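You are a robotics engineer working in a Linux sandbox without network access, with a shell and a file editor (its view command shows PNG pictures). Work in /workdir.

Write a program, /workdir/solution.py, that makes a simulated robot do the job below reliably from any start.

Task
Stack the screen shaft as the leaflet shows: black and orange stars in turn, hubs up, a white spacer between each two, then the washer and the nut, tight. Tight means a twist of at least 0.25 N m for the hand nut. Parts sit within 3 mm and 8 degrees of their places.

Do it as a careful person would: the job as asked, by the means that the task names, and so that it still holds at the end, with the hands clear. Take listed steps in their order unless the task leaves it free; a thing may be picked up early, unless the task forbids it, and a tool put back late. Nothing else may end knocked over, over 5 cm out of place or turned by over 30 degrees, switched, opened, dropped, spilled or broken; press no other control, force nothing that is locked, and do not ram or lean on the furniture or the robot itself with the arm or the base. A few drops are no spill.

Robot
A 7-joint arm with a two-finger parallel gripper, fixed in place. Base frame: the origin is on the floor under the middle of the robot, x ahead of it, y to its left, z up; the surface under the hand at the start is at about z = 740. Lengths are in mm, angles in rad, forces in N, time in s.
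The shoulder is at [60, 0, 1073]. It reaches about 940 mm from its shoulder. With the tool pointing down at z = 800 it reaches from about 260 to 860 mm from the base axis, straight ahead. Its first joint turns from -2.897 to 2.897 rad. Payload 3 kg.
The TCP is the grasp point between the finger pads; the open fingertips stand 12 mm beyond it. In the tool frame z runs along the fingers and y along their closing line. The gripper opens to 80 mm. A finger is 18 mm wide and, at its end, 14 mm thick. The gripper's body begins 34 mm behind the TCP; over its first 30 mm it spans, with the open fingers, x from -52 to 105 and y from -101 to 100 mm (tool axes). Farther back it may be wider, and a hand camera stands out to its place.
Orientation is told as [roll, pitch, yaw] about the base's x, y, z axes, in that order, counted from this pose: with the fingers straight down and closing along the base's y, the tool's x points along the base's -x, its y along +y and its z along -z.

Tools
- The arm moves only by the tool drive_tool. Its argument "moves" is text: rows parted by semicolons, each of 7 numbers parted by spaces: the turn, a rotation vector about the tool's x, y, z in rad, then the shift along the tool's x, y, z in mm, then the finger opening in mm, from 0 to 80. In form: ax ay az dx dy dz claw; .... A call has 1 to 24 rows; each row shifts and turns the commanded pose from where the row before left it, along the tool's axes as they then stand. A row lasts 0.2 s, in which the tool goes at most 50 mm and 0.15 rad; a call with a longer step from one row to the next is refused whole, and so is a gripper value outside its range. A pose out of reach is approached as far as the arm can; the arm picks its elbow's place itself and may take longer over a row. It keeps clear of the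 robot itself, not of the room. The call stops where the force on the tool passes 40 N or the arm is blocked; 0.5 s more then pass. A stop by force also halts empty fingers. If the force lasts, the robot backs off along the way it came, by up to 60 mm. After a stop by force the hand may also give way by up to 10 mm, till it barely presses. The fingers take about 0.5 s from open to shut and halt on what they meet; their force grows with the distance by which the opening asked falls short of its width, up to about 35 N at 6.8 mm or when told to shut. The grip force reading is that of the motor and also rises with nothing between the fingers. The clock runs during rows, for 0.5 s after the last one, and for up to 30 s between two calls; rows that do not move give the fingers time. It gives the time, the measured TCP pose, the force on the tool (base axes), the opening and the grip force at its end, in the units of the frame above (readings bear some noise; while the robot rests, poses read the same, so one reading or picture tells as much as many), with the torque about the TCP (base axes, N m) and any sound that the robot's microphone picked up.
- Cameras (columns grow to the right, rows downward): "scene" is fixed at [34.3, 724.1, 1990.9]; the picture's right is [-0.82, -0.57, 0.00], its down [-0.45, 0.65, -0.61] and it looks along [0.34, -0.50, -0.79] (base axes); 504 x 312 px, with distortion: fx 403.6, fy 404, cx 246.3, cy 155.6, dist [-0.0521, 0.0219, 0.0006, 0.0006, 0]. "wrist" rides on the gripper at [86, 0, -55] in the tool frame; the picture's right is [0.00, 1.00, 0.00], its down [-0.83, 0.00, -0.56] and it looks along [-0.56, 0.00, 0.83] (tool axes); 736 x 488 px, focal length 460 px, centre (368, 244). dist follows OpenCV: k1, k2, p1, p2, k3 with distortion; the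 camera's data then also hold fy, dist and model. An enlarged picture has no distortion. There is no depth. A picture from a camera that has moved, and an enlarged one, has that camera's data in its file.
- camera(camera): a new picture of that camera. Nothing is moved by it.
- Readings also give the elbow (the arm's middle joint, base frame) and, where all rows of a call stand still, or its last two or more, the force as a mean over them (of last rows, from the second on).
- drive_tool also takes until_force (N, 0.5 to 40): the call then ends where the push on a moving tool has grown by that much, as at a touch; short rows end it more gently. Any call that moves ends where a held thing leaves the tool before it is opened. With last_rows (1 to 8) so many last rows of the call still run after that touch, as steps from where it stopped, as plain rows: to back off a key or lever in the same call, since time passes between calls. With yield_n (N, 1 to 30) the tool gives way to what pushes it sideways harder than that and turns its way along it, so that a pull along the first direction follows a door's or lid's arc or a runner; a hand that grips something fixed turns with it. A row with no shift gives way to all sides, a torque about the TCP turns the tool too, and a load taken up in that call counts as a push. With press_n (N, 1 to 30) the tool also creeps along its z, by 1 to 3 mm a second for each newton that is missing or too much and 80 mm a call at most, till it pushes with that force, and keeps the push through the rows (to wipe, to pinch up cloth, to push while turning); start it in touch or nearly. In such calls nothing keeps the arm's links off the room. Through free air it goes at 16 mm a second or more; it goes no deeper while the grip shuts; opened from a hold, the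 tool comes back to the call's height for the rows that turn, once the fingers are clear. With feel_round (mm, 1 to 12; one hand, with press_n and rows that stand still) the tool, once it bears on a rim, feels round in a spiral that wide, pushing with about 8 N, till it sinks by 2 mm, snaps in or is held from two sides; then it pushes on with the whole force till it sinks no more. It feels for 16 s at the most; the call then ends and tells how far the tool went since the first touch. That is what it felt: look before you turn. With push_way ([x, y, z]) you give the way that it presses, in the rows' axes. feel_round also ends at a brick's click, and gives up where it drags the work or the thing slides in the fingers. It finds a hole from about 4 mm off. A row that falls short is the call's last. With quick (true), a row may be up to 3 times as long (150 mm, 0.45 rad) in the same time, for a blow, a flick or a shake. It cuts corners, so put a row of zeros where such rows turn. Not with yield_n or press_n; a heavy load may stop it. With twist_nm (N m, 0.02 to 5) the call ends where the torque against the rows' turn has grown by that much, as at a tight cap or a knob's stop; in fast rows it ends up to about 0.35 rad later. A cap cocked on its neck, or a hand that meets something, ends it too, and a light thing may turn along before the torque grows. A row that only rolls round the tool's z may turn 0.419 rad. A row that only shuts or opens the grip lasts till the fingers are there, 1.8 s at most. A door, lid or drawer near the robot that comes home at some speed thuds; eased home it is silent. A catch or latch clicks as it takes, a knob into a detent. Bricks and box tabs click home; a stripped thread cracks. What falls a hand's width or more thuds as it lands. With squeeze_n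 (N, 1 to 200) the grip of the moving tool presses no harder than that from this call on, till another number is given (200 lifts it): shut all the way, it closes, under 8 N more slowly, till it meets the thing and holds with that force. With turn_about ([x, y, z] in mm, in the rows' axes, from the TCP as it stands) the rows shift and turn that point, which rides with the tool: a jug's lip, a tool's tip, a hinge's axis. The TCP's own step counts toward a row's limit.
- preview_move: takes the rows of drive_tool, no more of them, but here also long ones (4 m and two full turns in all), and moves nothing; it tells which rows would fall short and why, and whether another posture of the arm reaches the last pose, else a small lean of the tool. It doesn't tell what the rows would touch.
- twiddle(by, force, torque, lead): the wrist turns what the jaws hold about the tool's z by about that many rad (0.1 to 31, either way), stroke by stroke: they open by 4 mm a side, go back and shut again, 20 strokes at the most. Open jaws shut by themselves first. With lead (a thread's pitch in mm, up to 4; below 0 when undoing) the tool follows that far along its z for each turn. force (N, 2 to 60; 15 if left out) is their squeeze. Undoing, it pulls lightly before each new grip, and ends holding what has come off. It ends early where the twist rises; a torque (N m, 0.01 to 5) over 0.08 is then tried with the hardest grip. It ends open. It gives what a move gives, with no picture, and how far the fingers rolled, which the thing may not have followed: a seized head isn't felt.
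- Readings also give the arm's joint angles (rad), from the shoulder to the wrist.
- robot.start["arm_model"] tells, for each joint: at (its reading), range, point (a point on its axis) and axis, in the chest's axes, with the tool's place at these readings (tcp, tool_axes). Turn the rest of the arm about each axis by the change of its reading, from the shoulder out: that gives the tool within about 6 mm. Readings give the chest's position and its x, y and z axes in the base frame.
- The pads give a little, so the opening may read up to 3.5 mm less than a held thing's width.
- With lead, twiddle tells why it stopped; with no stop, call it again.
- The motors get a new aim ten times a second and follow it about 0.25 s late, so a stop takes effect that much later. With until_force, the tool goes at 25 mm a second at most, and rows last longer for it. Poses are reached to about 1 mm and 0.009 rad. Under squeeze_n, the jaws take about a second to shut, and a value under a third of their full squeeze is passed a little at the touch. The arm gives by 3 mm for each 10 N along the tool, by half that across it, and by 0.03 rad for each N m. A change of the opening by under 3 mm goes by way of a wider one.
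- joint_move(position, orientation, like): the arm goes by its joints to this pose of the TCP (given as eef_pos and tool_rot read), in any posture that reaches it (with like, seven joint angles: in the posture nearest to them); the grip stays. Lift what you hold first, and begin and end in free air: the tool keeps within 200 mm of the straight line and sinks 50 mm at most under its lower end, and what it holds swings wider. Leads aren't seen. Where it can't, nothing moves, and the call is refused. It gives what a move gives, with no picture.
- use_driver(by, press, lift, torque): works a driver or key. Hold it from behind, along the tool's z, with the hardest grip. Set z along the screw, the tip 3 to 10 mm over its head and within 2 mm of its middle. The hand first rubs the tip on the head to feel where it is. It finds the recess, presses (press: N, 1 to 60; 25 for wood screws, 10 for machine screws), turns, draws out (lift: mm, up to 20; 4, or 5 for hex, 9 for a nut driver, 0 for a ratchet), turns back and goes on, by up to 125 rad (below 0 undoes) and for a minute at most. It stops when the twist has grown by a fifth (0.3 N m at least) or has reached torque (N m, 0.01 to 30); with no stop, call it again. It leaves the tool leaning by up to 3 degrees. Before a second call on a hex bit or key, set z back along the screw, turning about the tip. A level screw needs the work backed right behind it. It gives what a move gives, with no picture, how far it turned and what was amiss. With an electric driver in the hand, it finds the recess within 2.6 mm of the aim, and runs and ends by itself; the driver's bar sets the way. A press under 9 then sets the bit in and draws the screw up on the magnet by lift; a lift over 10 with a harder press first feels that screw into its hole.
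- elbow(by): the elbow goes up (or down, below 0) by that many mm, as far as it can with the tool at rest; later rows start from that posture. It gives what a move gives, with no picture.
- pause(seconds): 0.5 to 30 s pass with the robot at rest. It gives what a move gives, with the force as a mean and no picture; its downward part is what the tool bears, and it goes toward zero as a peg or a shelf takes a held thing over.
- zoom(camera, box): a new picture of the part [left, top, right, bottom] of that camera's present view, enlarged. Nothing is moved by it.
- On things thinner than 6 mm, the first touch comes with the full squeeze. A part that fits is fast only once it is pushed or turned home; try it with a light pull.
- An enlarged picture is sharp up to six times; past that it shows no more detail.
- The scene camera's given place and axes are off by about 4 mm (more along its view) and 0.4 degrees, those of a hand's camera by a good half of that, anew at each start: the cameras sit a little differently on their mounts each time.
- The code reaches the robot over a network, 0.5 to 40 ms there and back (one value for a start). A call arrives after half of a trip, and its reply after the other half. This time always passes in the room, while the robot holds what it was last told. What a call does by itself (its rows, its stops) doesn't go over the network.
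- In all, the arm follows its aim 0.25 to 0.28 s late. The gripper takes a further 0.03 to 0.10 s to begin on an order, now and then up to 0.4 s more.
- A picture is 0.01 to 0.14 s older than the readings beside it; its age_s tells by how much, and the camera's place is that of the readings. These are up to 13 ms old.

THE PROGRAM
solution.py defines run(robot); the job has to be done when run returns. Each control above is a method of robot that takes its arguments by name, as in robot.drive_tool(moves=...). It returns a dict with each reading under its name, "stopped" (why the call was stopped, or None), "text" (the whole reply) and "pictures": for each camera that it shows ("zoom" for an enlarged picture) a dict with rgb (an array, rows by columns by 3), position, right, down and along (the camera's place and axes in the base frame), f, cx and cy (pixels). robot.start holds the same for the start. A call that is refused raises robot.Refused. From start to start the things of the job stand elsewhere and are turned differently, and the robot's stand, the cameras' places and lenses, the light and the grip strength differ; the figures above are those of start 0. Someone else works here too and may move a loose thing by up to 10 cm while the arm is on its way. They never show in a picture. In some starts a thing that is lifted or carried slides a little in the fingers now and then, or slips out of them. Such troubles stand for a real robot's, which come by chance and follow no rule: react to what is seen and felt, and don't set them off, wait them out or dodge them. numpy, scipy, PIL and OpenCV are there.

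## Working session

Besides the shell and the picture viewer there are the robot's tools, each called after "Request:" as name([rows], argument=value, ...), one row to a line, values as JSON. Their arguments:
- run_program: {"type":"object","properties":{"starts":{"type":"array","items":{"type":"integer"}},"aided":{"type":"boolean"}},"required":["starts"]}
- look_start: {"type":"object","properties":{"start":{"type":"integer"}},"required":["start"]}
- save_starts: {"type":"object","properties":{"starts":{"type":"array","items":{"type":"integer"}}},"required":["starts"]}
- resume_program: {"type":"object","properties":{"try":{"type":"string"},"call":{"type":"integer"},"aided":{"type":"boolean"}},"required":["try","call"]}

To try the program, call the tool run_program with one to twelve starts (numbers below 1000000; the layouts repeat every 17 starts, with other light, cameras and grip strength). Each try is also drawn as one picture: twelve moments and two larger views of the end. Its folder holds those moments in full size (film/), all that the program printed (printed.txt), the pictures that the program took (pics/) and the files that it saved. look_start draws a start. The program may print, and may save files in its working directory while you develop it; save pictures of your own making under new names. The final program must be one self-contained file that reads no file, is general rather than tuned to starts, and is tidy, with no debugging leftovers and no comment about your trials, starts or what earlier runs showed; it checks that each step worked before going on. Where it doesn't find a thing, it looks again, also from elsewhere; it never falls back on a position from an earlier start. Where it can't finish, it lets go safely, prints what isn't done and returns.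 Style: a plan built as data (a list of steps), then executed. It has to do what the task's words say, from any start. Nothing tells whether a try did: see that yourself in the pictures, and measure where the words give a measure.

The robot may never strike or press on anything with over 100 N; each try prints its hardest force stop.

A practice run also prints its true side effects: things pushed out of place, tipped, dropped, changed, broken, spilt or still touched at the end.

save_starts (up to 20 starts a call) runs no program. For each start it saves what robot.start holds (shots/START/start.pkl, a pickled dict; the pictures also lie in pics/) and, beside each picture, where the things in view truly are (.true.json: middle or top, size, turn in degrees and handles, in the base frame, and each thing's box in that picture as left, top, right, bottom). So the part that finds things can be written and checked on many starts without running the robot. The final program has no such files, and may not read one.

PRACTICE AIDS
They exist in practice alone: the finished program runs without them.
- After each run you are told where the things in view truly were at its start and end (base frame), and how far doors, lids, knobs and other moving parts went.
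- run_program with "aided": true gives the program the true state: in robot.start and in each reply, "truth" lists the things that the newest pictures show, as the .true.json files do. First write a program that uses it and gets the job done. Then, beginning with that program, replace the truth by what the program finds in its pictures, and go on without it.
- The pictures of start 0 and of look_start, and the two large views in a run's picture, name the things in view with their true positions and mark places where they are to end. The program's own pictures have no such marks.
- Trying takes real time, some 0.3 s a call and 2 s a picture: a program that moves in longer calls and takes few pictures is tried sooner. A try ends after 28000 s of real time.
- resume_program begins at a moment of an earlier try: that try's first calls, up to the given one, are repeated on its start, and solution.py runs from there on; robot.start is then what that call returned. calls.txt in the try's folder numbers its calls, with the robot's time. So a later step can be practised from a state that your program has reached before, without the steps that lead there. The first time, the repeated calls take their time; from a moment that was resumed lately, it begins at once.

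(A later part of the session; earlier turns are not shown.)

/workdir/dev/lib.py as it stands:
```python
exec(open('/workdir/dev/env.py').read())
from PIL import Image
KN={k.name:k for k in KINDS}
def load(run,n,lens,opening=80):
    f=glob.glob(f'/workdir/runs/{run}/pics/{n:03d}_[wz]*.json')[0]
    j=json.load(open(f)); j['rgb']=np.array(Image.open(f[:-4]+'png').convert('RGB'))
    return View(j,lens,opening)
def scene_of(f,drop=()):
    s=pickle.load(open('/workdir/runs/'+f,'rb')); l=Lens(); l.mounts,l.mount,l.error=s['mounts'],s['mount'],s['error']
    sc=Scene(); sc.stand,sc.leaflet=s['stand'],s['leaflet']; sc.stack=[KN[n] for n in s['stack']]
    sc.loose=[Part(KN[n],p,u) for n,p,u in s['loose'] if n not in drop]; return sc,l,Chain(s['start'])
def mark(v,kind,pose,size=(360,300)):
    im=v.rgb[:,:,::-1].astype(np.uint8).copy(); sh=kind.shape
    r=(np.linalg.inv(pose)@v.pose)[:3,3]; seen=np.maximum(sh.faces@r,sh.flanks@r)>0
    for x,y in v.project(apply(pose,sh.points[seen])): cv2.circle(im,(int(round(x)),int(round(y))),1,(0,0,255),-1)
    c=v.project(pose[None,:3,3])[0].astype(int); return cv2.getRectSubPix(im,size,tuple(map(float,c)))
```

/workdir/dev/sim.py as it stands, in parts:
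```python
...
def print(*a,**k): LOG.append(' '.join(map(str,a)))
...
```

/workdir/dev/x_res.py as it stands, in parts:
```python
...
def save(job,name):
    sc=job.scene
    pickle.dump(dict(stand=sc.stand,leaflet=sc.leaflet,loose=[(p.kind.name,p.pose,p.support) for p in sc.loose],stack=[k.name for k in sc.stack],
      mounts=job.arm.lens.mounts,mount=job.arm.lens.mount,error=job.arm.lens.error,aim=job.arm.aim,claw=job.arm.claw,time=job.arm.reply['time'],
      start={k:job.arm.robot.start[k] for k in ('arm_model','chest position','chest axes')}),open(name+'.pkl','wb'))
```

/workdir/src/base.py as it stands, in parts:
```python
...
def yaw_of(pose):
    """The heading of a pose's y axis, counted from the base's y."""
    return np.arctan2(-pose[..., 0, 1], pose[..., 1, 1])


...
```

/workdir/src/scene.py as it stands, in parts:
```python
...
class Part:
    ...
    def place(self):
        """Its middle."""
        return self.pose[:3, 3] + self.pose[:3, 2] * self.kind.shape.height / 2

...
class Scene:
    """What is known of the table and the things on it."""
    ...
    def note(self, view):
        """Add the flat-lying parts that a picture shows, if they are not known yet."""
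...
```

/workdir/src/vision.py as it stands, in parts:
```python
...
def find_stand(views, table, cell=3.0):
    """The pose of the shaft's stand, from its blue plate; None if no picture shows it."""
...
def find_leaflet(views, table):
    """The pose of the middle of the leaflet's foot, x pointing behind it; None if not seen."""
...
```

Request:
run_program(starts=[109,110,111,112,113,114,116,149,134,140,139,135])

```text
start 109: the program ran to its end; ended at 754 s after 349 calls; force stops 0; side effects: none; picture: runs/044_start109/film.png
truly, at the start (base frame, mm): screen star middle [532.0, 41.0, 752.0], turned 131.0 degrees; star spacer middle [721.0, -241.0, 748.0], turned -78.0 degrees; screen star middle [567.0, -283.0, 752.0], turned -57.0 degrees; star spacer middle [711.0, -323.0, 748.0], turned -135.0 degrees; screen star middle [525.0, -460.0, 752.0], turned 95.0 degrees; star spacer middle [671.0, -450.0, 748.0], turned -12.0 degrees; screen star middle [616.0, 301.0, 752.0], turned -76.0 degrees; star spacer middle [744.0, -485.0, 748.0], turned -122.0 degrees; screen star middle [847.0, 124.0, 752.0], turned -29.0 degrees; end washer middle [759.0, -108.0, 745.0], turned -114.0 degrees; hand nut middle [703.0, 164.0, 750.0], turned 167.0 degrees
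truly, at the end (base frame, mm): screen star middle [640.0, -100.0, 786.0], turned 90.0 degrees; screen star middle [640.0, -100.0, 826.0], turned -1.0 degrees; screen star middle [640.0, -100.0, 945.0], turned 88.0 degrees; screen star middle [640.0, -100.0, 905.0], turned -91.0 degrees; screen star middle [640.0, -100.0, 865.0], turned -91.0 degrees; end washer middle [639.0, -100.0, 962.0], turned -133.0 degrees; hand nut middle [640.0, -100.0, 977.0], turned 81.0 degrees; leaflet middle [932.0, -198.0, 873.0], turned -98.0 degrees
The washer slipped from the fingers.
The nut holds 0.60 N m, 0.1 mm from its place.

start 110: the program ran to its end; ended at 683 s after 306 calls; force stops 0; side effects: none; picture: runs/044_start110/film.png
truly, at the start (base frame, mm): screen star middle [519.0, 130.0, 752.0], turned -105.0 degrees; star spacer middle [686.0, -198.0, 748.0], turned -100.0 degrees; screen star middle [539.0, -218.0, 752.0], turned -86.0 degrees; star spacer middle [758.0, -272.0, 748.0], turned -119.0 degrees; screen star middle [541.0, -425.0, 752.0], turned -137.0 degrees; star spacer middle [663.0, -284.0, 748.0], turned -61.0 degrees; screen star middle [575.0, 328.0, 752.0], turned -105.0 degrees; star spacer middle [756.0, -474.0, 748.0], turned -84.0 degrees; screen star middle [755.0, 160.0, 752.0], turned -178.0 degrees; end washer middle [767.0, 15.0, 745.0], turned -110.0 degrees; hand nut middle [803.0, 315.0, 750.0], turned -69.0 degrees
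truly, at the end (base frame, mm): screen star middle [640.0, -50.0, 786.0], turned -90.0 degrees; screen star middle [640.0, -50.0, 826.0], turned -90.0 degrees; screen star middle [640.0, -50.0, 945.0], turned -93.0 degrees; screen star middle [640.0, -50.0, 905.0], turned 178.0 degrees; screen star middle [640.0, -50.0, 865.0], turned 179.0 degrees; end washer middle [640.0, -50.0, 962.0], turned -124.0 degrees; hand nut middle [640.0, -50.0, 977.0], turned -161.0 degrees; leaflet middle [943.0, -4.0, 873.0], turned -91.0 degrees
The nut holds 0.52 N m, 0.7 mm from its place.

start 111: the program ran to its end; ended at 658 s after 312 calls; force stops 0; side effects: none; picture: runs/044_start111/film.png
truly, at the start (base frame, mm): screen star middle [483.0, 116.0, 752.0], turned -96.0 degrees; star spacer middle [715.0, -192.0, 748.0], turned -46.0 degrees; screen star middle [483.0, -184.0, 752.0], turned -53.0 degrees; star spacer middle [745.0, -273.0, 748.0], turned -115.0 degrees; screen star middle [527.0, -445.0, 752.0], turned -92.0 degrees; star spacer middle [862.0, -329.0, 748.0], turned -154.0 degrees; screen star middle [480.0, 307.0, 752.0], turned -103.0 degrees; star spacer middle [826.0, -437.0, 748.0], turned -58.0 degrees; screen star middle [698.0, 152.0, 752.0], turned -59.0 degrees; end washer middle [757.0, -43.0, 745.0], turned -53.0 degrees; hand nut middle [730.0, 326.0, 750.0], turned -87.0 degrees
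truly, at the end (base frame, mm): screen star middle [640.0, -51.0, 865.0], turned -90.0 degrees; screen star middle [640.0, -50.0, 826.0], turned 0.0 degrees; screen star middle [640.0, -50.0, 945.0], turned -91.0 degrees; screen star middle [640.0, -50.0, 905.0], turned 179.0 degrees; screen star middle [640.0, -51.0, 786.0], turned -90.0 degrees; end washer middle [640.0, -51.0, 962.0], turned -54.0 degrees; hand nut middle [640.0, -50.0, 977.0], turned -157.0 degrees; leaflet middle [965.0, -45.0, 873.0], turned -91.0 degrees
The nut holds 0.65 N m, 0.6 mm from its place.

start 112: the program ran to its end; ended at 645 s after 292 calls; force stops 0; side effects: none; picture: runs/044_start112/film.png
truly, at the start (base frame, mm): screen star middle [538.0, 174.0, 752.0], turned -56.0 degrees; star spacer middle [847.0, -54.0, 748.0], turned -58.0 degrees; screen star middle [626.0, -164.0, 752.0], turned -178.0 degrees; star spacer middle [757.0, -139.0, 748.0], turned -147.0 degrees; screen star middle [551.0, -331.0, 752.0], turned 179.0 degrees; star spacer middle [762.0, -281.0, 748.0], turned -18.0 degrees; screen star middle [629.0, 366.0, 752.0], turned -73.0 degrees; star spacer middle [741.0, -405.0, 748.0], turned -116.0 degrees; screen star middle [775.0, 179.0, 752.0], turned -53.0 degrees; end washer middle [852.0, 27.0, 745.0], turned -81.0 degrees; hand nut middle [783.0, 329.0, 750.0], turned -64.0 degrees
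truly, at the end (base frame, mm): screen star middle [689.0, -1.0, 865.0], turned -90.0 degrees; screen star middle [690.0, 0.0, 826.0], turned 179.0 degrees; screen star middle [690.0, 0.0, 945.0], turned 179.0 degrees; screen star middle [690.0, 0.0, 905.0], turned -91.0 degrees; screen star middle [690.0, 0.0, 786.0], turned -90.0 degrees; end washer middle [690.0, 0.0, 962.0], turned -86.0 degrees; hand nut middle [690.0, 0.0, 977.0], turned -174.0 degrees; leaflet middle [1019.0, 0.0, 873.0], turned -90.0 degrees
The nut holds 0.55 N m, -0.2 mm from its place.

start 113: the program ran to its end; ended at 681 s after 310 calls; force stops 0; side effects: none; picture: runs/044_start113/film.png
truly, at the start (base frame, mm): screen star middle [584.0, 229.0, 752.0], turned -65.0 degrees; star spacer middle [798.0, 10.0, 748.0], turned -100.0 degrees; screen star middle [571.0, -140.0, 752.0], turned -64.0 degrees; star spacer middle [710.0, -156.0, 748.0], turned -98.0 degrees; screen star middle [641.0, -338.0, 752.0], turned -125.0 degrees; star spacer middle [800.0, -161.0, 748.0], turned -54.0 degrees; screen star middle [599.0, 399.0, 752.0], turned -91.0 degrees; star spacer middle [783.0, -277.0, 748.0], turned 5.0 degrees; screen star middle [839.0, 271.0, 752.0], turned -49.0 degrees; end washer middle [795.0, 92.0, 745.0], turned -68.0 degrees; hand nut middle [728.0, 480.0, 750.0], turned -122.0 degrees
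truly, at the end (base frame, mm): screen star middle [690.0, 50.0, 786.0], turned -90.0 degrees; star spacer middle [690.0, 50.0, 846.0], turned -90.0 degrees; screen star middle [690.0, 50.0, 826.0], turned 0.0 degrees; screen star middle [690.0, 50.0, 945.0], turned -93.0 degrees; screen star middle [690.0, 50.0, 905.0], turned -92.0 degrees; screen star middle [690.0, 50.0, 865.0], turned -91.0 degrees; end washer middle [690.0, 50.0, 962.0], turned -59.0 degrees; hand nut middle [690.0, 50.0, 977.0], turned 142.0 degrees; leaflet middle [986.0, -70.0, 873.0], turned -99.0 degrees
The nut holds 0.46 N m, 0.2 mm from its place.

start 114: the program ran to its end; ended at 600 s after 276 calls; force stops 0; side effects: none; picture: runs/044_start114/film.png
truly, at the start (base frame, mm): screen star middle [419.0, 180.0, 752.0], turned -92.0 degrees; star spacer middle [700.0, -23.0, 748.0], turned -68.0 degrees; screen star middle [452.0, -94.0, 752.0], turned -90.0 degrees; star spacer middle [589.0, -42.0, 748.0], turned -110.0 degrees; screen star middle [553.0, -305.0, 752.0], turned -92.0 degrees; star spacer middle [749.0, -170.0, 748.0], turned -53.0 degrees; screen star middle [507.0, 470.0, 752.0], turned -118.0 degrees; star spacer middle [739.0, -299.0, 748.0], turned -105.0 degrees; screen star middle [701.0, 315.0, 752.0], turned -36.0 degrees; end washer middle [726.0, 176.0, 745.0], turned -115.0 degrees; hand nut middle [696.0, 443.0, 750.0], turned -96.0 degrees
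truly, at the end (base frame, mm): screen star middle [590.0, 100.0, 786.0], turned -90.0 degrees; screen star middle [590.0, 100.0, 826.0], turned -91.0 degrees; screen star middle [590.0, 100.0, 945.0], turned -92.0 degrees; screen star middle [590.0, 100.0, 905.0], turned 179.0 degrees; screen star middle [590.0, 100.0, 865.0], turned -91.0 degrees; end washer middle [589.0, 100.0, 962.0], turned -115.0 degrees; hand nut middle [590.0, 100.0, 977.0], turned -160.0 degrees; leaflet middle [920.0, 90.0, 873.0], turned -92.0 degrees
The nut holds 0.64 N m, -0.1 mm from its place.

start 116: the program ran to its end; ended at 640 s after 302 calls; force stops 0; side effects: none; picture: runs/044_start116/film.png
truly, at the start (base frame, mm): screen star middle [501.0, 90.0, 752.0], turned -108.0 degrees; star spacer middle [640.0, -185.0, 748.0], turned -78.0 degrees; screen star middle [506.0, -152.0, 752.0], turned -83.0 degrees; star spacer middle [788.0, -94.0, 748.0], turned -82.0 degrees; screen star middle [528.0, -333.0, 752.0], turned -86.0 degrees; star spacer middle [639.0, -300.0, 748.0], turned -23.0 degrees; screen star middle [528.0, 384.0, 752.0], turned -70.0 degrees; star spacer middle [714.0, -372.0, 748.0], turned 95.0 degrees; screen star middle [760.0, 232.0, 752.0], turned -43.0 degrees; end washer middle [760.0, 49.0, 745.0], turned -87.0 degrees; hand nut middle [608.0, 250.0, 750.0], turned -141.0 degrees
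truly, at the end (base frame, mm): screen star middle [640.0, 0.0, 786.0], turned -90.0 degrees; star spacer middle [640.0, 0.0, 806.0], turned -90.0 degrees; screen star middle [640.0, 0.0, 826.0], turned -90.0 degrees; screen star middle [640.0, 0.0, 945.0], turned -93.0 degrees; star spacer middle [640.0, 0.0, 846.0], turned -1.0 degrees; screen star middle [640.0, 0.0, 905.0], turned -91.0 degrees; star spacer middle [640.0, 0.0, 885.0], turned 89.0 degrees; screen star middle [640.0, 0.0, 865.0], turned -91.0 degrees; end washer middle [640.0, -1.0, 962.0], turned -89.0 degrees; hand nut middle [640.0, 0.0, 977.0], turned 145.0 degrees; leaflet middle [961.0, -28.0, 873.0], turned -90.0 degrees
The nut holds 0.58 N m, 0.4 mm from its place.

start 149: the program ran to its end; ended at 664 s after 317 calls; force stops 0; side effects: none; picture: runs/044_start149/film.png
truly, at the start (base frame, mm): screen star middle [481.0, 125.0, 752.0], turned -59.0 degrees; star spacer middle [618.0, -160.0, 748.0], turned -90.0 degrees; screen star middle [461.0, -150.0, 752.0], turned -74.0 degrees; star spacer middle [743.0, -202.0, 748.0], turned -45.0 degrees; screen star middle [539.0, -340.0, 752.0], turned -113.0 degrees; star spacer middle [715.0, -297.0, 748.0], turned -23.0 degrees; screen star middle [512.0, 381.0, 752.0], turned -81.0 degrees; star spacer middle [855.0, -347.0, 748.0], turned -87.0 degrees; screen star middle [759.0, 244.0, 752.0], turned -73.0 degrees; end washer middle [799.0, 90.0, 745.0], turned -95.0 degrees; hand nut middle [737.0, 405.0, 750.0], turned -121.0 degrees
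truly, at the end (base frame, mm): screen star middle [640.0, 0.0, 786.0], turned -90.0 degrees; screen star middle [640.0, 0.0, 826.0], turned -91.0 degrees; screen star middle [640.0, 0.0, 945.0], turned -93.0 degrees; screen star middle [640.0, 0.0, 905.0], turned -92.0 degrees; screen star middle [640.0, 0.0, 865.0], turned -91.0 degrees; end washer middle [640.0, 0.0, 962.0], turned -94.0 degrees; hand nut middle [640.0, 0.0, 977.0], turned 143.0 degrees; leaflet middle [955.0, -90.0, 873.0], turned -86.0 degrees
The nut holds 0.50 N m, 0.3 mm from its place.

start 134: the program ran to its end; ended at 703 s after 334 calls; force stops 0; side effects: none; picture: runs/044_start134/film.png
truly, at the start (base frame, mm): screen star middle [527.0, 156.0, 752.0], turned -76.0 degrees; star spacer middle [791.0, -28.0, 748.0], turned -69.0 degrees; screen star middle [640.0, -140.0, 752.0], turned -55.0 degrees; star spacer middle [790.0, -165.0, 748.0], turned -96.0 degrees; screen star middle [651.0, -337.0, 752.0], turned -132.0 degrees; star spacer middle [788.0, -236.0, 748.0], turned -63.0 degrees; screen star middle [586.0, 425.0, 752.0], turned -92.0 degrees; star spacer middle [786.0, -333.0, 748.0], turned -77.0 degrees; screen star middle [752.0, 273.0, 752.0], turned -70.0 degrees; end washer middle [788.0, 137.0, 745.0], turned -87.0 degrees; hand nut middle [881.0, 326.0, 750.0], turned -130.0 degrees
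truly, at the end (base frame, mm): screen star middle [690.0, 50.0, 786.0], turned -91.0 degrees; screen star middle [690.0, 50.0, 826.0], turned -1.0 degrees; screen star middle [690.0, 50.0, 945.0], turned -92.0 degrees; screen star middle [690.0, 50.0, 905.0], turned -92.0 degrees; screen star middle [690.0, 50.0, 865.0], turned -91.0 degrees; end washer middle [689.0, 50.0, 962.0], turned -89.0 degrees; hand nut middle [690.0, 50.0, 977.0], turned -152.0 degrees; leaflet middle [968.0, -51.0, 873.0], turned -98.0 degrees
The nut holds 0.50 N m, 0.6 mm from its place.

start 140: the program ran to its end; ended at 738 s after 336 calls; force stops 0; side effects: none; picture: runs/044_start140/film.png
truly, at the start (base frame, mm): screen star middle [528.0, 70.0, 752.0], turned 54.0 degrees; star spacer middle [835.0, -89.0, 748.0], turned 132.0 degrees; screen star middle [629.0, -190.0, 752.0], turned -107.0 degrees; star spacer middle [865.0, -189.0, 748.0], turned -116.0 degrees; screen star middle [662.0, -384.0, 752.0], turned 96.0 degrees; star spacer middle [800.0, -291.0, 748.0], turned -31.0 degrees; screen star middle [608.0, 382.0, 752.0], turned -76.0 degrees; star spacer middle [781.0, -413.0, 748.0], turned -58.0 degrees; screen star middle [810.0, 249.0, 752.0], turned -6.0 degrees; end washer middle [857.0, 11.0, 745.0], turned -2.0 degrees; hand nut middle [733.0, 417.0, 750.0], turned -104.0 degrees
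truly, at the end (base frame, mm): screen star middle [690.0, 0.0, 786.0], turned 0.0 degrees; screen star middle [689.0, 0.0, 826.0], turned -90.0 degrees; screen star middle [690.0, 0.0, 945.0], turned 88.0 degrees; screen star middle [690.0, 0.0, 905.0], turned -91.0 degrees; screen star middle [691.0, 0.0, 865.0], turned 0.0 degrees; end washer middle [690.0, -1.0, 962.0], turned -1.0 degrees; hand nut middle [690.0, 0.0, 977.0], turned -158.0 degrees; leaflet middle [1019.0, -18.0, 873.0], turned -91.0 degrees
The nut holds 0.54 N m, 0.5 mm from its place.

start 139: the program ran to its end; ended at 694 s after 324 calls; force stops 0; side effects: none; picture: runs/044_start139/film.png
truly, at the start (base frame, mm): screen star middle [484.0, 96.0, 752.0], turned -77.0 degrees; star spacer middle [768.0, -83.0, 748.0], turned -1.0 degrees; screen star middle [590.0, -240.0, 752.0], turned -55.0 degrees; star spacer middle [806.0, -198.0, 748.0], turned -125.0 degrees; screen star middle [519.0, -433.0, 752.0], turned -125.0 degrees; star spacer middle [781.0, -295.0, 748.0], turned -79.0 degrees; screen star middle [474.0, 326.0, 752.0], turned -93.0 degrees; star spacer middle [864.0, -342.0, 748.0], turned -115.0 degrees; screen star middle [753.0, 182.0, 752.0], turned -43.0 degrees; end washer middle [811.0, 32.0, 745.0], turned -58.0 degrees; hand nut middle [802.0, 360.0, 750.0], turned 13.0 degrees
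truly, at the end (base frame, mm): screen star middle [640.0, -50.0, 786.0], turned -90.0 degrees; screen star middle [639.0, -50.0, 826.0], turned 0.0 degrees; screen star middle [639.0, -51.0, 945.0], turned -91.0 degrees; screen star middle [640.0, -50.0, 905.0], turned 179.0 degrees; screen star middle [640.0, -50.0, 865.0], turned -92.0 degrees; end washer middle [640.0, -51.0, 962.0], turned -59.0 degrees; hand nut middle [640.0, -50.0, 977.0], turned -40.0 degrees; leaflet middle [968.0, -59.0, 873.0], turned -89.0 degrees
The nut holds 0.53 N m, 0.2 mm from its place.

start 135: the program ran to its end; ended at 829 s after 406 calls; force stops 0; side effects: none; picture: runs/044_start135/film.png
truly, at the start (base frame, mm): screen star middle [442.0, 93.0, 752.0], turned -108.0 degrees; star spacer middle [650.0, -128.0, 748.0], turned -62.0 degrees; screen star middle [488.0, -172.0, 752.0], turned -86.0 degrees; star spacer middle [682.0, -216.0, 748.0], turned -120.0 degrees; screen star middle [483.0, -340.0, 752.0], turned -89.0 degrees; star spacer middle [654.0, -307.0, 748.0], turned 151.0 degrees; screen star middle [463.0, 378.0, 752.0], turned -99.0 degrees; star spacer middle [636.0, -423.0, 748.0], turned -72.0 degrees; screen star middle [776.0, 232.0, 752.0], turned -16.0 degrees; end washer middle [689.0, 64.0, 745.0], turned -97.0 degrees; hand nut middle [595.0, 372.0, 750.0], turned -93.0 degrees
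truly, at the end (base frame, mm): screen star middle [590.0, 0.0, 786.0], turned -90.0 degrees; screen star middle [590.0, -1.0, 826.0], turned -90.0 degrees; screen star middle [590.0, 0.0, 945.0], turned -92.0 degrees; screen star middle [590.0, 0.0, 905.0], turned 179.0 degrees; screen star middle [590.0, 0.0, 866.0], turned -90.0 degrees; end washer middle [589.0, 0.0, 962.0], turned -99.0 degrees; hand nut middle [590.0, 0.0, 977.0], turned 42.0 degrees; leaflet middle [854.0, -116.0, 873.0], turned -88.0 degrees
The black star slipped from the fingers.
The nut slipped from the fingers.
The nut holds 0.56 N m, 1.2 mm from its place.
```

```bash
cd /workdir; cat > dev/ends.py <<'E'
import sys,glob,json,numpy as np
from PIL import Image,ImageDraw
ST=[(590,-50),(590,0),(590,-100),(640,-50),(690,0),(590,50),(590,-100),(640,-100),(640,-50),(640,-50),(690,0),(690,50),(590,100),(640,0),(640,0),(690,50),(590,0)]
ds=sorted(glob.glob(f'/workdir/runs/{sys.argv[1]}_*')); out=Image.new('RGB',(6*220,2*300))
for i,d in enumerate(ds):
    s=int(d.split('start')[1]); j=json.load(open(glob.glob(d+'/pics/000_scene.json')[0]))
    im=Image.open(sorted(glob.glob(d+'/film/*.png'))[-1]).convert('RGB'); k=im.width/504 if abs(im.width/im.height-504/312)<0.05 else 1
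    p=np.r_[ST[s%17],890]-j['position']; z=p@j['along']; u=j['cx']+j['f']*(p@j['right'])/z; v=j['cy']+j['f']*(p@j['down'])/z
    c=im.crop([int(k*x) for x in (u-44,v-70,u+44,v+50)]).resize((220,300),Image.LANCZOS); ImageDraw.Draw(c).text((3,3),str(s),fill='yellow'); out.paste(c,(i%6*220,i//6*300))
out.save('/tmp/ends.png'); print(im.size)
E
python dev/ends.py 044
```

```text
(640, 400)
```

View /tmp/ends.png

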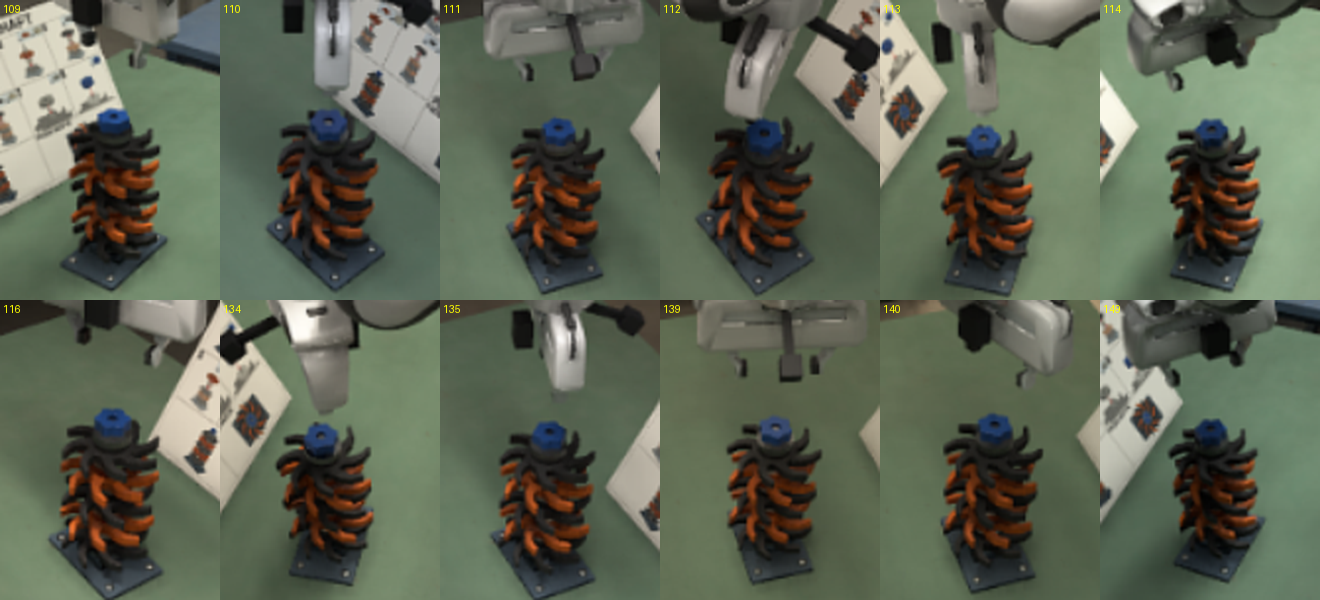

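Request:
run_program(starts=[500004,500005,500006,500009,500010,17004,17007,17009,17010,17011,17013,17015])

```text
start 500004: the program ran to its end; ended at 597 s after 281 calls; force stops 0; side effects: none; picture: runs/045_start500004/film.png
truly, at the start (base frame, mm): screen star middle [501.0, 127.0, 752.0], turned -73.0 degrees; star spacer middle [750.0, -174.0, 748.0], turned -60.0 degrees; screen star middle [514.0, -230.0, 752.0], turned -83.0 degrees; star spacer middle [667.0, -204.0, 748.0], turned -134.0 degrees; screen star middle [494.0, -434.0, 752.0], turned -90.0 degrees; star spacer middle [658.0, -349.0, 748.0], turned -57.0 degrees; screen star middle [533.0, 317.0, 752.0], turned -76.0 degrees; star spacer middle [787.0, -429.0, 748.0], turned -121.0 degrees; screen star middle [710.0, 180.0, 752.0], turned -40.0 degrees; end washer middle [721.0, -68.0, 745.0], turned -63.0 degrees; hand nut middle [763.0, 312.0, 750.0], turned -85.0 degrees
truly, at the end (base frame, mm): screen star middle [590.0, -51.0, 786.0], turned -90.0 degrees; screen star middle [589.0, -50.0, 826.0], turned -90.0 degrees; screen star middle [590.0, -50.0, 945.0], turned -91.0 degrees; screen star middle [590.0, -50.0, 905.0], turned -92.0 degrees; screen star middle [590.0, -50.0, 865.0], turned -91.0 degrees; end washer middle [590.0, -49.0, 962.0], turned -65.0 degrees; hand nut middle [590.0, -50.0, 977.0], turned -157.0 degrees; leaflet middle [912.0, -12.0, 873.0], turned -90.0 degrees
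The nut holds 0.50 N m, 0.4 mm from its place.

start 500005: the program ran to its end; ended at 646 s after 295 calls; force stops 0; side effects: none; picture: runs/045_start500005/film.png
truly, at the start (base frame, mm): screen star middle [420.0, 165.0, 752.0], turned -85.0 degrees; star spacer middle [729.0, -102.0, 748.0], turned -57.0 degrees; screen star middle [540.0, -190.0, 752.0], turned -55.0 degrees; star spacer middle [680.0, -221.0, 748.0], turned -101.0 degrees; screen star middle [469.0, -373.0, 752.0], turned -102.0 degrees; star spacer middle [699.0, -300.0, 748.0], turned -161.0 degrees; screen star middle [478.0, 374.0, 752.0], turned -83.0 degrees; star spacer middle [623.0, -391.0, 748.0], turned -116.0 degrees; screen star middle [701.0, 249.0, 752.0], turned -11.0 degrees; end washer middle [735.0, 66.0, 745.0], turned -94.0 degrees; hand nut middle [798.0, 364.0, 750.0], turned -93.0 degrees
truly, at the end (base frame, mm): screen star middle [590.0, 0.0, 786.0], turned -90.0 degrees; screen star middle [590.0, 0.0, 826.0], turned 0.0 degrees; screen star middle [590.0, 0.0, 945.0], turned -91.0 degrees; screen star middle [590.0, 0.0, 905.0], turned -91.0 degrees; screen star middle [590.0, 0.0, 865.0], turned 0.0 degrees; end washer middle [589.0, 0.0, 962.0], turned -96.0 degrees; hand nut middle [590.0, 0.0, 977.0], turned -155.0 degrees; leaflet middle [881.0, -91.0, 873.0], turned -92.0 degrees
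The nut holds 0.53 N m, 0.1 mm from its place.

start 500006: the program ran to its end; ended at 668 s after 318 calls; force stops 0; side effects: none; picture: runs/045_start500006/film.png
truly, at the start (base frame, mm): screen star middle [458.0, 81.0, 752.0], turned -44.0 degrees; star spacer middle [593.0, -225.0, 748.0], turned -66.0 degrees; screen star middle [417.0, -258.0, 752.0], turned -132.0 degrees; star spacer middle [739.0, -230.0, 748.0], turned -144.0 degrees; screen star middle [466.0, -493.0, 752.0], turned 101.0 degrees; star spacer middle [580.0, -315.0, 748.0], turned -62.0 degrees; screen star middle [433.0, 281.0, 752.0], turned -52.0 degrees; star spacer middle [653.0, -529.0, 748.0], turned -112.0 degrees; screen star middle [693.0, 104.0, 752.0], turned -58.0 degrees; end washer middle [712.0, -56.0, 745.0], turned -101.0 degrees; hand nut middle [768.0, 266.0, 750.0], turned -117.0 degrees
truly, at the end (base frame, mm): screen star middle [590.0, -100.0, 786.0], turned -90.0 degrees; star spacer middle [590.0, -100.0, 806.0], turned -90.0 degrees; screen star middle [590.0, -100.0, 826.0], turned -90.0 degrees; screen star middle [590.0, -100.0, 945.0], turned 177.0 degrees; star spacer middle [590.0, -100.0, 846.0], turned 0.0 degrees; screen star middle [590.0, -100.0, 905.0], turned -91.0 degrees; screen star middle [590.0, -100.0, 865.0], turned -91.0 degrees; end washer middle [590.0, -101.0, 962.0], turned -97.0 degrees; hand nut middle [590.0, -100.0, 977.0], turned 146.0 degrees; leaflet middle [919.0, -54.0, 873.0], turned -89.0 degrees
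The nut holds 0.45 N m, 0.4 mm from its place.

start 500009: the program ran to its end; ended at 723 s after 330 calls; force stops 0; side effects: none; picture: runs/045_start500009/film.png
truly, at the start (base frame, mm): screen star middle [448.0, 202.0, 752.0], turned -100.0 degrees; star spacer middle [705.0, 21.0, 748.0], turned -63.0 degrees; screen star middle [444.0, -135.0, 752.0], turned -54.0 degrees; star spacer middle [614.0, -161.0, 748.0], turned -111.0 degrees; screen star middle [502.0, -333.0, 752.0], turned -121.0 degrees; star spacer middle [709.0, -242.0, 748.0], turned -47.0 degrees; screen star middle [535.0, 416.0, 752.0], turned -106.0 degrees; star spacer middle [807.0, -213.0, 748.0], turned -76.0 degrees; screen star middle [712.0, 295.0, 752.0], turned 79.0 degrees; end washer middle [680.0, 92.0, 745.0], turned -90.0 degrees; hand nut middle [746.0, 448.0, 750.0], turned -104.0 degrees
truly, at the end (base frame, mm): screen star middle [590.0, 49.0, 786.0], turned -90.0 degrees; screen star middle [590.0, 49.0, 826.0], turned -1.0 degrees; screen star middle [590.0, 50.0, 945.0], turned -93.0 degrees; screen star middle [590.0, 50.0, 905.0], turned 179.0 degrees; screen star middle [590.0, 50.0, 865.0], turned 89.0 degrees; end washer middle [590.0, 49.0, 962.0], turned -92.0 degrees; hand nut middle [590.0, 50.0, 977.0], turned -168.0 degrees; leaflet middle [919.0, 50.0, 873.0], turned -90.0 degrees
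The nut holds 0.43 N m, 0.2 mm from its place.

start 500010: the program ran to its end; ended at 686 s after 325 calls; force stops 0; side effects: none; picture: runs/045_start500010/film.png
truly, at the start (base frame, mm): screen star middle [450.0, 11.0, 752.0], turned 89.0 degrees; star spacer middle [608.0, -296.0, 748.0], turned -95.0 degrees; screen star middle [461.0, -265.0, 752.0], turned -38.0 degrees; star spacer middle [740.0, -230.0, 748.0], turned -158.0 degrees; screen star middle [450.0, -480.0, 752.0], turned 45.0 degrees; star spacer middle [687.0, -302.0, 748.0], turned -13.0 degrees; screen star middle [499.0, 245.0, 752.0], turned -69.0 degrees; star spacer middle [802.0, -366.0, 748.0], turned -116.0 degrees; screen star middle [701.0, 122.0, 752.0], turned -51.0 degrees; end washer middle [726.0, -71.0, 745.0], turned -36.0 degrees; hand nut middle [703.0, 290.0, 750.0], turned -113.0 degrees
truly, at the end (base frame, mm): screen star middle [590.0, -100.0, 786.0], turned 90.0 degrees; screen star middle [590.0, -100.0, 826.0], turned -1.0 degrees; screen star middle [590.0, -100.0, 945.0], turned 88.0 degrees; screen star middle [590.0, -100.0, 905.0], turned -92.0 degrees; screen star middle [590.0, -100.0, 865.0], turned -91.0 degrees; end washer middle [590.0, -101.0, 962.0], turned -37.0 degrees; hand nut middle [590.0, -100.0, 977.0], turned 165.0 degrees; leaflet middle [919.0, -58.0, 873.0], turned -91.0 degrees
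The washer slipped from the fingers.
The nut holds 0.51 N m, 0.5 mm from its place.

start 17004: the program ran to its end; ended at 798 s after 372 calls; force stops 0; side effects: none; picture: runs/045_start17004/film.png
truly, at the start (base frame, mm): screen star middle [528.0, 70.0, 752.0], turned 54.0 degrees; star spacer middle [835.0, -89.0, 748.0], turned 132.0 degrees; screen star middle [629.0, -189.0, 752.0], turned -107.0 degrees; star spacer middle [865.0, -189.0, 748.0], turned -116.0 degrees; screen star middle [662.0, -384.0, 752.0], turned 96.0 degrees; star spacer middle [800.0, -291.0, 748.0], turned -31.0 degrees; screen star middle [608.0, 382.0, 752.0], turned -76.0 degrees; star spacer middle [781.0, -413.0, 748.0], turned -58.0 degrees; screen star middle [810.0, 249.0, 752.0], turned -6.0 degrees; end washer middle [857.0, 11.0, 745.0], turned -2.0 degrees; hand nut middle [732.0, 417.0, 750.0], turned -104.0 degrees
truly, at the end (base frame, mm): screen star middle [690.0, 0.0, 786.0], turned 0.0 degrees; screen star middle [690.0, 0.0, 826.0], turned -91.0 degrees; screen star middle [690.0, 0.0, 945.0], turned 87.0 degrees; screen star middle [690.0, 0.0, 905.0], turned -92.0 degrees; star spacer middle [690.0, 0.0, 885.0], turned -2.0 degrees; screen star middle [690.0, 0.0, 865.0], turned -1.0 degrees; end washer middle [690.0, -1.0, 962.0], turned -5.0 degrees; hand nut middle [690.0, 0.0, 977.0], turned -161.0 degrees; leaflet middle [1019.0, -18.0, 873.0], turned -91.0 degrees
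The nut holds 0.55 N m, 0.3 mm from its place.

start 17007: the program ran to its end; ended at 586 s after 260 calls; force stops 0; side effects: none; picture: runs/045_start17007/film.png
truly, at the start (base frame, mm): screen star middle [532.0, 41.0, 752.0], turned 131.0 degrees; star spacer middle [721.0, -241.0, 748.0], turned -78.0 degrees; screen star middle [567.0, -283.0, 752.0], turned -57.0 degrees; star spacer middle [711.0, -323.0, 748.0], turned -135.0 degrees; screen star middle [526.0, -460.0, 752.0], turned 95.0 degrees; star spacer middle [672.0, -450.0, 748.0], turned -12.0 degrees; screen star middle [616.0, 302.0, 752.0], turned -76.0 degrees; star spacer middle [744.0, -484.0, 748.0], turned -122.0 degrees; screen star middle [847.0, 124.0, 752.0], turned -29.0 degrees; end washer middle [759.0, -108.0, 745.0], turned -114.0 degrees; hand nut middle [703.0, 164.0, 750.0], turned 167.0 degrees
truly, at the end (base frame, mm): screen star middle [640.0, -100.0, 786.0], turned 90.0 degrees; screen star middle [640.0, -100.0, 826.0], turned -1.0 degrees; screen star middle [640.0, -100.0, 945.0], turned 178.0 degrees; screen star middle [640.0, -100.0, 905.0], turned -92.0 degrees; screen star middle [640.0, -100.0, 865.0], turned -91.0 degrees; end washer middle [640.0, -100.0, 962.0], turned -117.0 degrees; hand nut middle [640.0, -100.0, 977.0], turned 70.0 degrees; leaflet middle [932.0, -198.0, 873.0], turned -98.0 degrees
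The nut holds 0.50 N m, 0.4 mm from its place.

start 17009: the program ran to its end; ended at 722 s after 340 calls; force stops 0; side effects: none; picture: runs/045_start17009/film.png
truly, at the start (base frame, mm): screen star middle [483.0, 116.0, 752.0], turned -96.0 degrees; star spacer middle [715.0, -192.0, 748.0], turned -46.0 degrees; screen star middle [483.0, -184.0, 752.0], turned -53.0 degrees; star spacer middle [745.0, -273.0, 748.0], turned -115.0 degrees; screen star middle [527.0, -445.0, 752.0], turned -92.0 degrees; star spacer middle [862.0, -329.0, 748.0], turned -154.0 degrees; screen star middle [480.0, 307.0, 752.0], turned -103.0 degrees; star spacer middle [826.0, -437.0, 748.0], turned -58.0 degrees; screen star middle [698.0, 152.0, 752.0], turned -59.0 degrees; end washer middle [757.0, -43.0, 745.0], turned -53.0 degrees; hand nut middle [730.0, 326.0, 750.0], turned -87.0 degrees
truly, at the end (base frame, mm): screen star middle [640.0, -50.0, 865.0], turned -91.0 degrees; screen star middle [639.0, -50.0, 826.0], turned 0.0 degrees; star spacer middle [640.0, -50.0, 846.0], turned -91.0 degrees; screen star middle [640.0, -50.0, 945.0], turned -92.0 degrees; screen star middle [640.0, -50.0, 905.0], turned 179.0 degrees; screen star middle [640.0, -50.0, 786.0], turned -90.0 degrees; end washer middle [640.0, -51.0, 962.0], turned -55.0 degrees; hand nut middle [640.0, -50.0, 977.0], turned -157.0 degrees; leaflet middle [965.0, -45.0, 873.0], turned -91.0 degrees
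The spacer slipped from the fingers.
The nut holds 0.61 N m, 0.5 mm from its place.

start 17010: the program ran to its end; ended at 663 s after 308 calls; force stops 0; side effects: none; picture: runs/045_start17010/film.png
truly, at the start (base frame, mm): screen star middle [538.0, 174.0, 752.0], turned -56.0 degrees; star spacer middle [847.0, -54.0, 748.0], turned -58.0 degrees; screen star middle [626.0, -164.0, 752.0], turned -178.0 degrees; star spacer middle [757.0, -139.0, 748.0], turned -147.0 degrees; screen star middle [551.0, -331.0, 752.0], turned 179.0 degrees; star spacer middle [762.0, -281.0, 748.0], turned -18.0 degrees; screen star middle [629.0, 366.0, 752.0], turned -73.0 degrees; star spacer middle [741.0, -404.0, 748.0], turned -116.0 degrees; screen star middle [775.0, 179.0, 752.0], turned -53.0 degrees; end washer middle [852.0, 28.0, 745.0], turned -81.0 degrees; hand nut middle [782.0, 329.0, 750.0], turned -64.0 degrees
truly, at the end (base frame, mm): screen star middle [690.0, 0.0, 865.0], turned -91.0 degrees; screen star middle [690.0, 0.0, 826.0], turned 180.0 degrees; screen star middle [690.0, 0.0, 945.0], turned 178.0 degrees; screen star middle [690.0, 0.0, 905.0], turned -91.0 degrees; screen star middle [690.0, 0.0, 786.0], turned -90.0 degrees; end washer middle [689.0, 0.0, 962.0], turned -83.0 degrees; hand nut middle [690.0, 0.0, 977.0], turned -155.0 degrees; leaflet middle [1019.0, 0.0, 873.0], turned -90.0 degrees
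The nut holds 0.54 N m, 0.5 mm from its place.

start 17011: the program ran to its end; ended at 684 s after 320 calls; force stops 0; side effects: none; picture: runs/045_start17011/film.png
truly, at the start (base frame, mm): screen star middle [584.0, 230.0, 752.0], turned -65.0 degrees; star spacer middle [798.0, 10.0, 748.0], turned -100.0 degrees; screen star middle [571.0, -140.0, 752.0], turned -64.0 degrees; star spacer middle [710.0, -156.0, 748.0], turned -98.0 degrees; screen star middle [641.0, -338.0, 752.0], turned -125.0 degrees; star spacer middle [800.0, -161.0, 748.0], turned -54.0 degrees; screen star middle [599.0, 399.0, 752.0], turned -91.0 degrees; star spacer middle [783.0, -277.0, 748.0], turned 5.0 degrees; screen star middle [839.0, 272.0, 752.0], turned -49.0 degrees; end washer middle [795.0, 92.0, 745.0], turned -68.0 degrees; hand nut middle [728.0, 481.0, 750.0], turned -122.0 degrees
truly, at the end (base frame, mm): screen star middle [690.0, 50.0, 786.0], turned -91.0 degrees; star spacer middle [690.0, 50.0, 925.0], turned -92.0 degrees; screen star middle [690.0, 50.0, 826.0], turned -1.0 degrees; star spacer middle [690.0, 50.0, 806.0], turned -90.0 degrees; screen star middle [690.0, 50.0, 945.0], turned -93.0 degrees; star spacer middle [690.0, 50.0, 846.0], turned -90.0 degrees; screen star middle [690.0, 50.0, 905.0], turned -92.0 degrees; screen star middle [690.0, 50.0, 866.0], turned -91.0 degrees; end washer middle [690.0, 49.0, 962.0], turned -72.0 degrees; hand nut middle [690.0, 50.0, 977.0], turned 147.0 degrees; leaflet middle [986.0, -70.0, 873.0], turned -99.0 degrees
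The nut holds 0.54 N m, 0.6 mm from its place.

start 17013: the program ran to its end; ended at 639 s after 303 calls; force stops 0; side effects: none; picture: runs/045_start17013/film.png
truly, at the start (base frame, mm): screen star middle [481.0, 125.0, 752.0], turned -59.0 degrees; star spacer middle [618.0, -160.0, 748.0], turned -90.0 degrees; screen star middle [461.0, -150.0, 752.0], turned -74.0 degrees; star spacer middle [743.0, -202.0, 748.0], turned -45.0 degrees; screen star middle [539.0, -340.0, 752.0], turned -113.0 degrees; star spacer middle [715.0, -297.0, 748.0], turned -23.0 degrees; screen star middle [512.0, 381.0, 752.0], turned -81.0 degrees; star spacer middle [855.0, -347.0, 748.0], turned -87.0 degrees; screen star middle [759.0, 245.0, 752.0], turned -73.0 degrees; end washer middle [799.0, 90.0, 745.0], turned -95.0 degrees; hand nut middle [737.0, 405.0, 750.0], turned -121.0 degrees
truly, at the end (base frame, mm): screen star middle [640.0, 0.0, 786.0], turned -90.0 degrees; screen star middle [640.0, 0.0, 826.0], turned -91.0 degrees; screen star middle [640.0, 0.0, 945.0], turned -93.0 degrees; screen star middle [640.0, 0.0, 905.0], turned -92.0 degrees; screen star middle [640.0, 0.0, 866.0], turned -90.0 degrees; end washer middle [640.0, -1.0, 962.0], turned -98.0 degrees; hand nut middle [640.0, 0.0, 977.0], turned 148.0 degrees; leaflet middle [955.0, -90.0, 873.0], turned -86.0 degrees
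The nut holds 0.58 N m, 0.5 mm from its place.

start 17015: the program ran to its end; ended at 179 s after 90 calls; force stops 0; side effects: none; picture: runs/045_start17015/film.png
truly, at the start (base frame, mm): screen star middle [527.0, 156.0, 752.0], turned -76.0 degrees; star spacer middle [791.0, -28.0, 748.0], turned -69.0 degrees; screen star middle [640.0, -140.0, 752.0], turned -55.0 degrees; star spacer middle [790.0, -165.0, 748.0], turned -96.0 degrees; screen star middle [651.0, -337.0, 752.0], turned -132.0 degrees; star spacer middle [788.0, -236.0, 748.0], turned -63.0 degrees; screen star middle [586.0, 425.0, 752.0], turned -92.0 degrees; star spacer middle [786.0, -333.0, 748.0], turned -77.0 degrees; screen star middle [752.0, 273.0, 752.0], turned -70.0 degrees; end washer middle [788.0, 137.0, 745.0], turned -87.0 degrees; hand nut middle [881.0, 326.0, 750.0], turned -130.0 degrees
truly, at the end (base frame, mm): screen star middle [527.0, 156.0, 752.0], turned -76.0 degrees; star spacer middle [426.0, 442.0, 748.0], turned -16.0 degrees; screen star middle [640.0, -140.0, 752.0], turned -55.0 degrees; star spacer middle [790.0, -165.0, 748.0], turned -96.0 degrees; screen star middle [651.0, -337.0, 752.0], turned -132.0 degrees; star spacer middle [788.0, -236.0, 748.0], turned -63.0 degrees; screen star middle [586.0, 425.0, 752.0], turned -92.0 degrees; star spacer middle [786.0, -333.0, 748.0], turned -77.0 degrees; screen star middle [325.0, 272.0, 752.0], turned -46.0 degrees; end washer middle [452.0, 346.0, 745.0], turned -56.0 degrees; hand nut middle [774.0, 380.0, 750.0], turned -115.0 degrees
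The nut slipped from the fingers.
Stopped: the arm cannot get at the nut
Not done: bring all parts within easy reach; stack part 1, the black star; stack part 2, the spacer; stack part 3, the orange star; stack part 4, the spacer; stack part 5, the black star; stack part 6, the spacer; stack part 7, the orange star; stack part 8, the spacer; stack part 9, the black star; stack part 10, the washer; start the nut on the stud; tighten the nut
```

```bash
cd /workdir; ls runs/045_start17015/pics | grep png | tr '\n' ' '; tail -28 runs/045_start17015/calls.txt | tr '\n' ';'; cat dev/show.py
```

```text
000_scene.png 000_wrist.png 002_wrist.png 004_wrist.png 007_wrist.png 010_wrist.png 012_wrist.png 015_wrist.png 019_wrist.png 021_wrist.png 030_wrist.png 040_wrist.png 042_wrist.png 051_wrist.png 060_wrist.png 063_wrist.png 071_wrist.png 079_wrist.png 081_wrist.png 090_wrist.png 099_wrist.png 101_wrist.png 63 140.7 s camera;64 142.6 s drive_tool;65 142.6 s camera;66 144.2 s drive_tool;67 146.0 s drive_tool;68 147.1 s drive_tool;69 148.1 s drive_tool;70 149.0 s drive_tool;71 150.3 s drive_tool;72 151.4 s drive_tool;73 151.5 s camera;74 152.7 s drive_tool;75 154.8 s drive_tool;76 155.7 s drive_tool;77 161.0 s drive_tool;78 162.8 s joint_move;79 164.7 s drive_tool;80 164.7 s camera;81 166.8 s drive_tool;82 166.8 s camera;83 168.4 s drive_tool;84 170.2 s drive_tool;85 171.4 s drive_tool;86 172.8 s drive_tool;87 173.9 s drive_tool;88 175.1 s drive_tool;89 178.0 s drive_tool;90 179.0 s drive_tool;import sys,cv2,glob,numpy as np
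ims=[]
for a in sys.argv[1:]:
    r,n=a.split(':'); im=cv2.imread(glob.glob(f'/workdir/runs/{r}/pics/{int(n):03d}_[wz]*.png')[0]); cv2.putText(im,a,(5,25),0,0.8,(0,255,255),2); ims.append(im)
c=2 if len(ims)<=4 else 3
while len(ims)%c: ims.append(ims[0]*0)
m=np.vstack([np.hstack(ims[i:i+c]) for i in range(0,len(ims),c)]); s=min(1,1200/m.shape[1])
cv2.imwrite('/tmp/s.png',cv2.resize(m,None,fx=s,fy=s,interpolation=cv2.INTER_AREA))
```

View /workdir/runs/045_start17015/film.png

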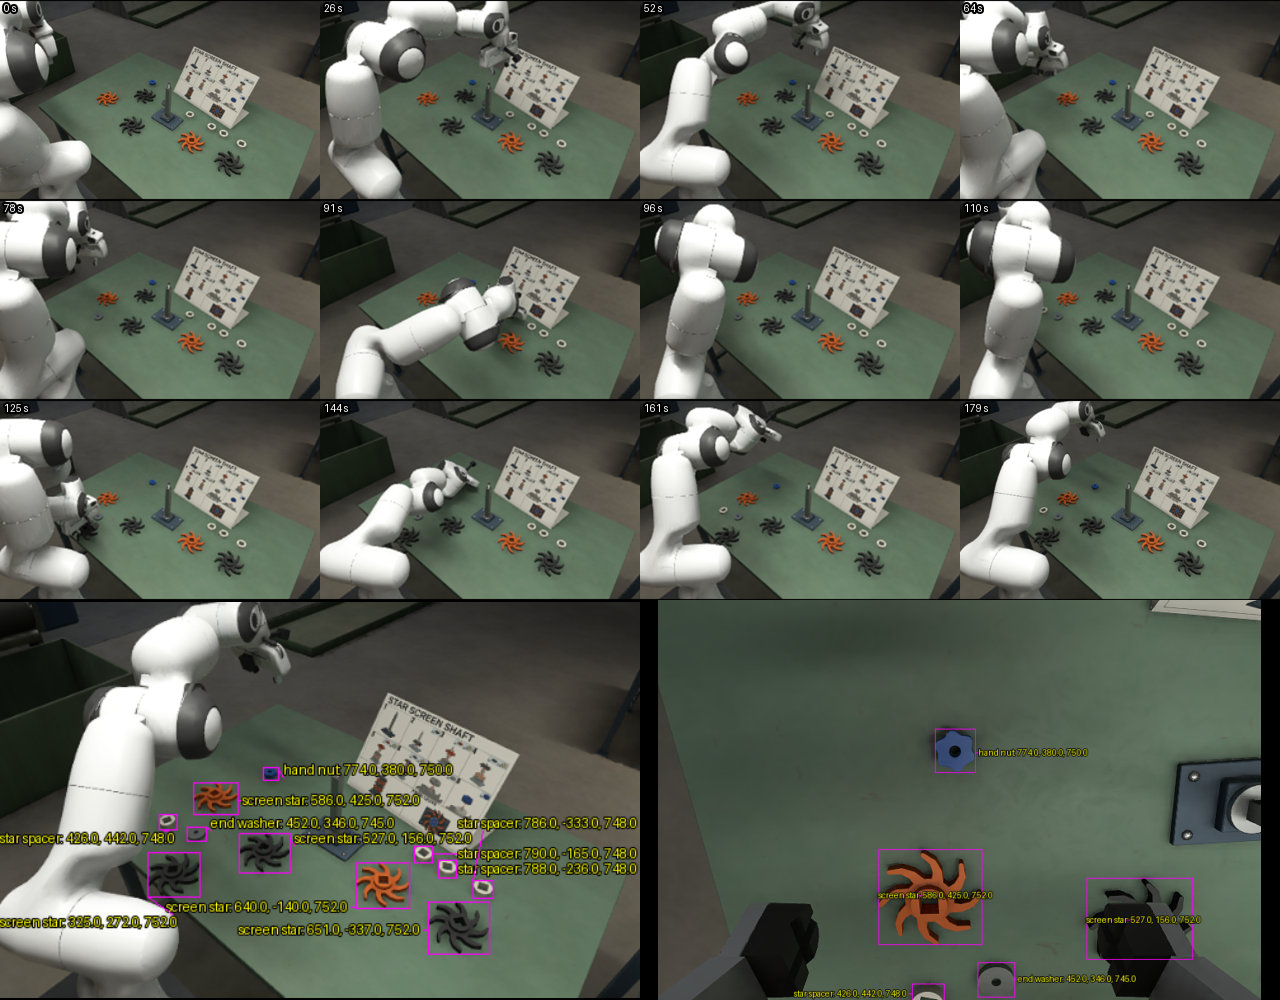

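```bash
cd /workdir; cat > /tmp/t_ph.py <<'E'
exec(open("/workdir/dev/lib.py").read())
sc0,l,ch=scene_of('043_start117/state00.pkl'); l.error=np.eye(4)
V=[load('045_start17015',n,l) for n in (2,4,7)]
sc=Scene(); sc.stand=find_stand(V,740); sc.leaflet=find_leaflet(V,740); print(sc.stand[:3,3],sc.leaflet[:3,3],yaw_of(sc.leaflet))
for v in V:
    sc.note(v); print([(p.kind.name[:2],p.place[:2].round().tolist(),round(p.support,2)) for p in sc.loose])
E
python /tmp/t_ph.py; python dev/show.py 045_start17015:2 045_start17015:4 045_start17015:7 045_start17015:101
```

```text
[690.73  48.38 740.  ] [869.64 -39.3  740.  ] -0.14081455331306666
[('bl', [651.0, -339.0], np.float64(0.91)), ('bl', [528.0, 154.0], np.float64(0.85)), ('bl', [752.0, 270.0], np.float64(0.88)), ('or', [640.0, -141.0], np.float64(0.93)), ('or', [587.0, 421.0], np.float64(0.94)), ('sp', [790.0, -167.0], np.float64(0.99)), ('sp', [786.0, -335.0], np.float64(0.99)), ('sp', [788.0, -237.0], np.float64(0.99)), ('sp', [791.0, -30.0], np.float64(0.99)), ('wa', [788.0, 134.0], np.float64(0.84)), ('nu', [954.0, -600.0], np.float64(0.63))]
[('bl', [651.0, -339.0], np.float64(0.91)), ('bl', [528.0, 154.0], np.float64(0.85)), ('bl', [752.0, 270.0], np.float64(0.88)), ('or', [640.0, -141.0], np.float64(0.93)), ('or', [587.0, 421.0], np.float64(0.94)), ('sp', [790.0, -167.0], np.float64(0.99)), ('sp', [786.0, -335.0], np.float64(0.99)), ('sp', [788.0, -237.0], np.float64(0.99)), ('sp', [791.0, -30.0], np.float64(0.99)), ('wa', [788.0, 134.0], np.float64(0.84)), ('nu', [954.0, -600.0], np.float64(0.63))]
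[('bl', [651.0, -339.0], np.float64(0.91)), ('bl', [528.0, 154.0], np.float64(0.85)), ('bl', [752.0, 270.0], np.float64(0.88)), ('or', [640.0, -141.0], np.float64(0.93)), ('or', [587.0, 421.0], np.float64(0.94)), ('sp', [790.0, -167.0], np.float64(0.99)), ('sp', [786.0, -335.0], np.float64(0.99)), ('sp', [788.0, -237.0], np.float64(0.99)), ('sp', [791.0, -30.0], np.float64(0.99)), ('wa', [788.0, 134.0], np.float64(0.84)), ('nu', [954.0, -600.0], np.float64(0.63)), ('nu', [881.0, 324.0], np.float64(0.96))]
```

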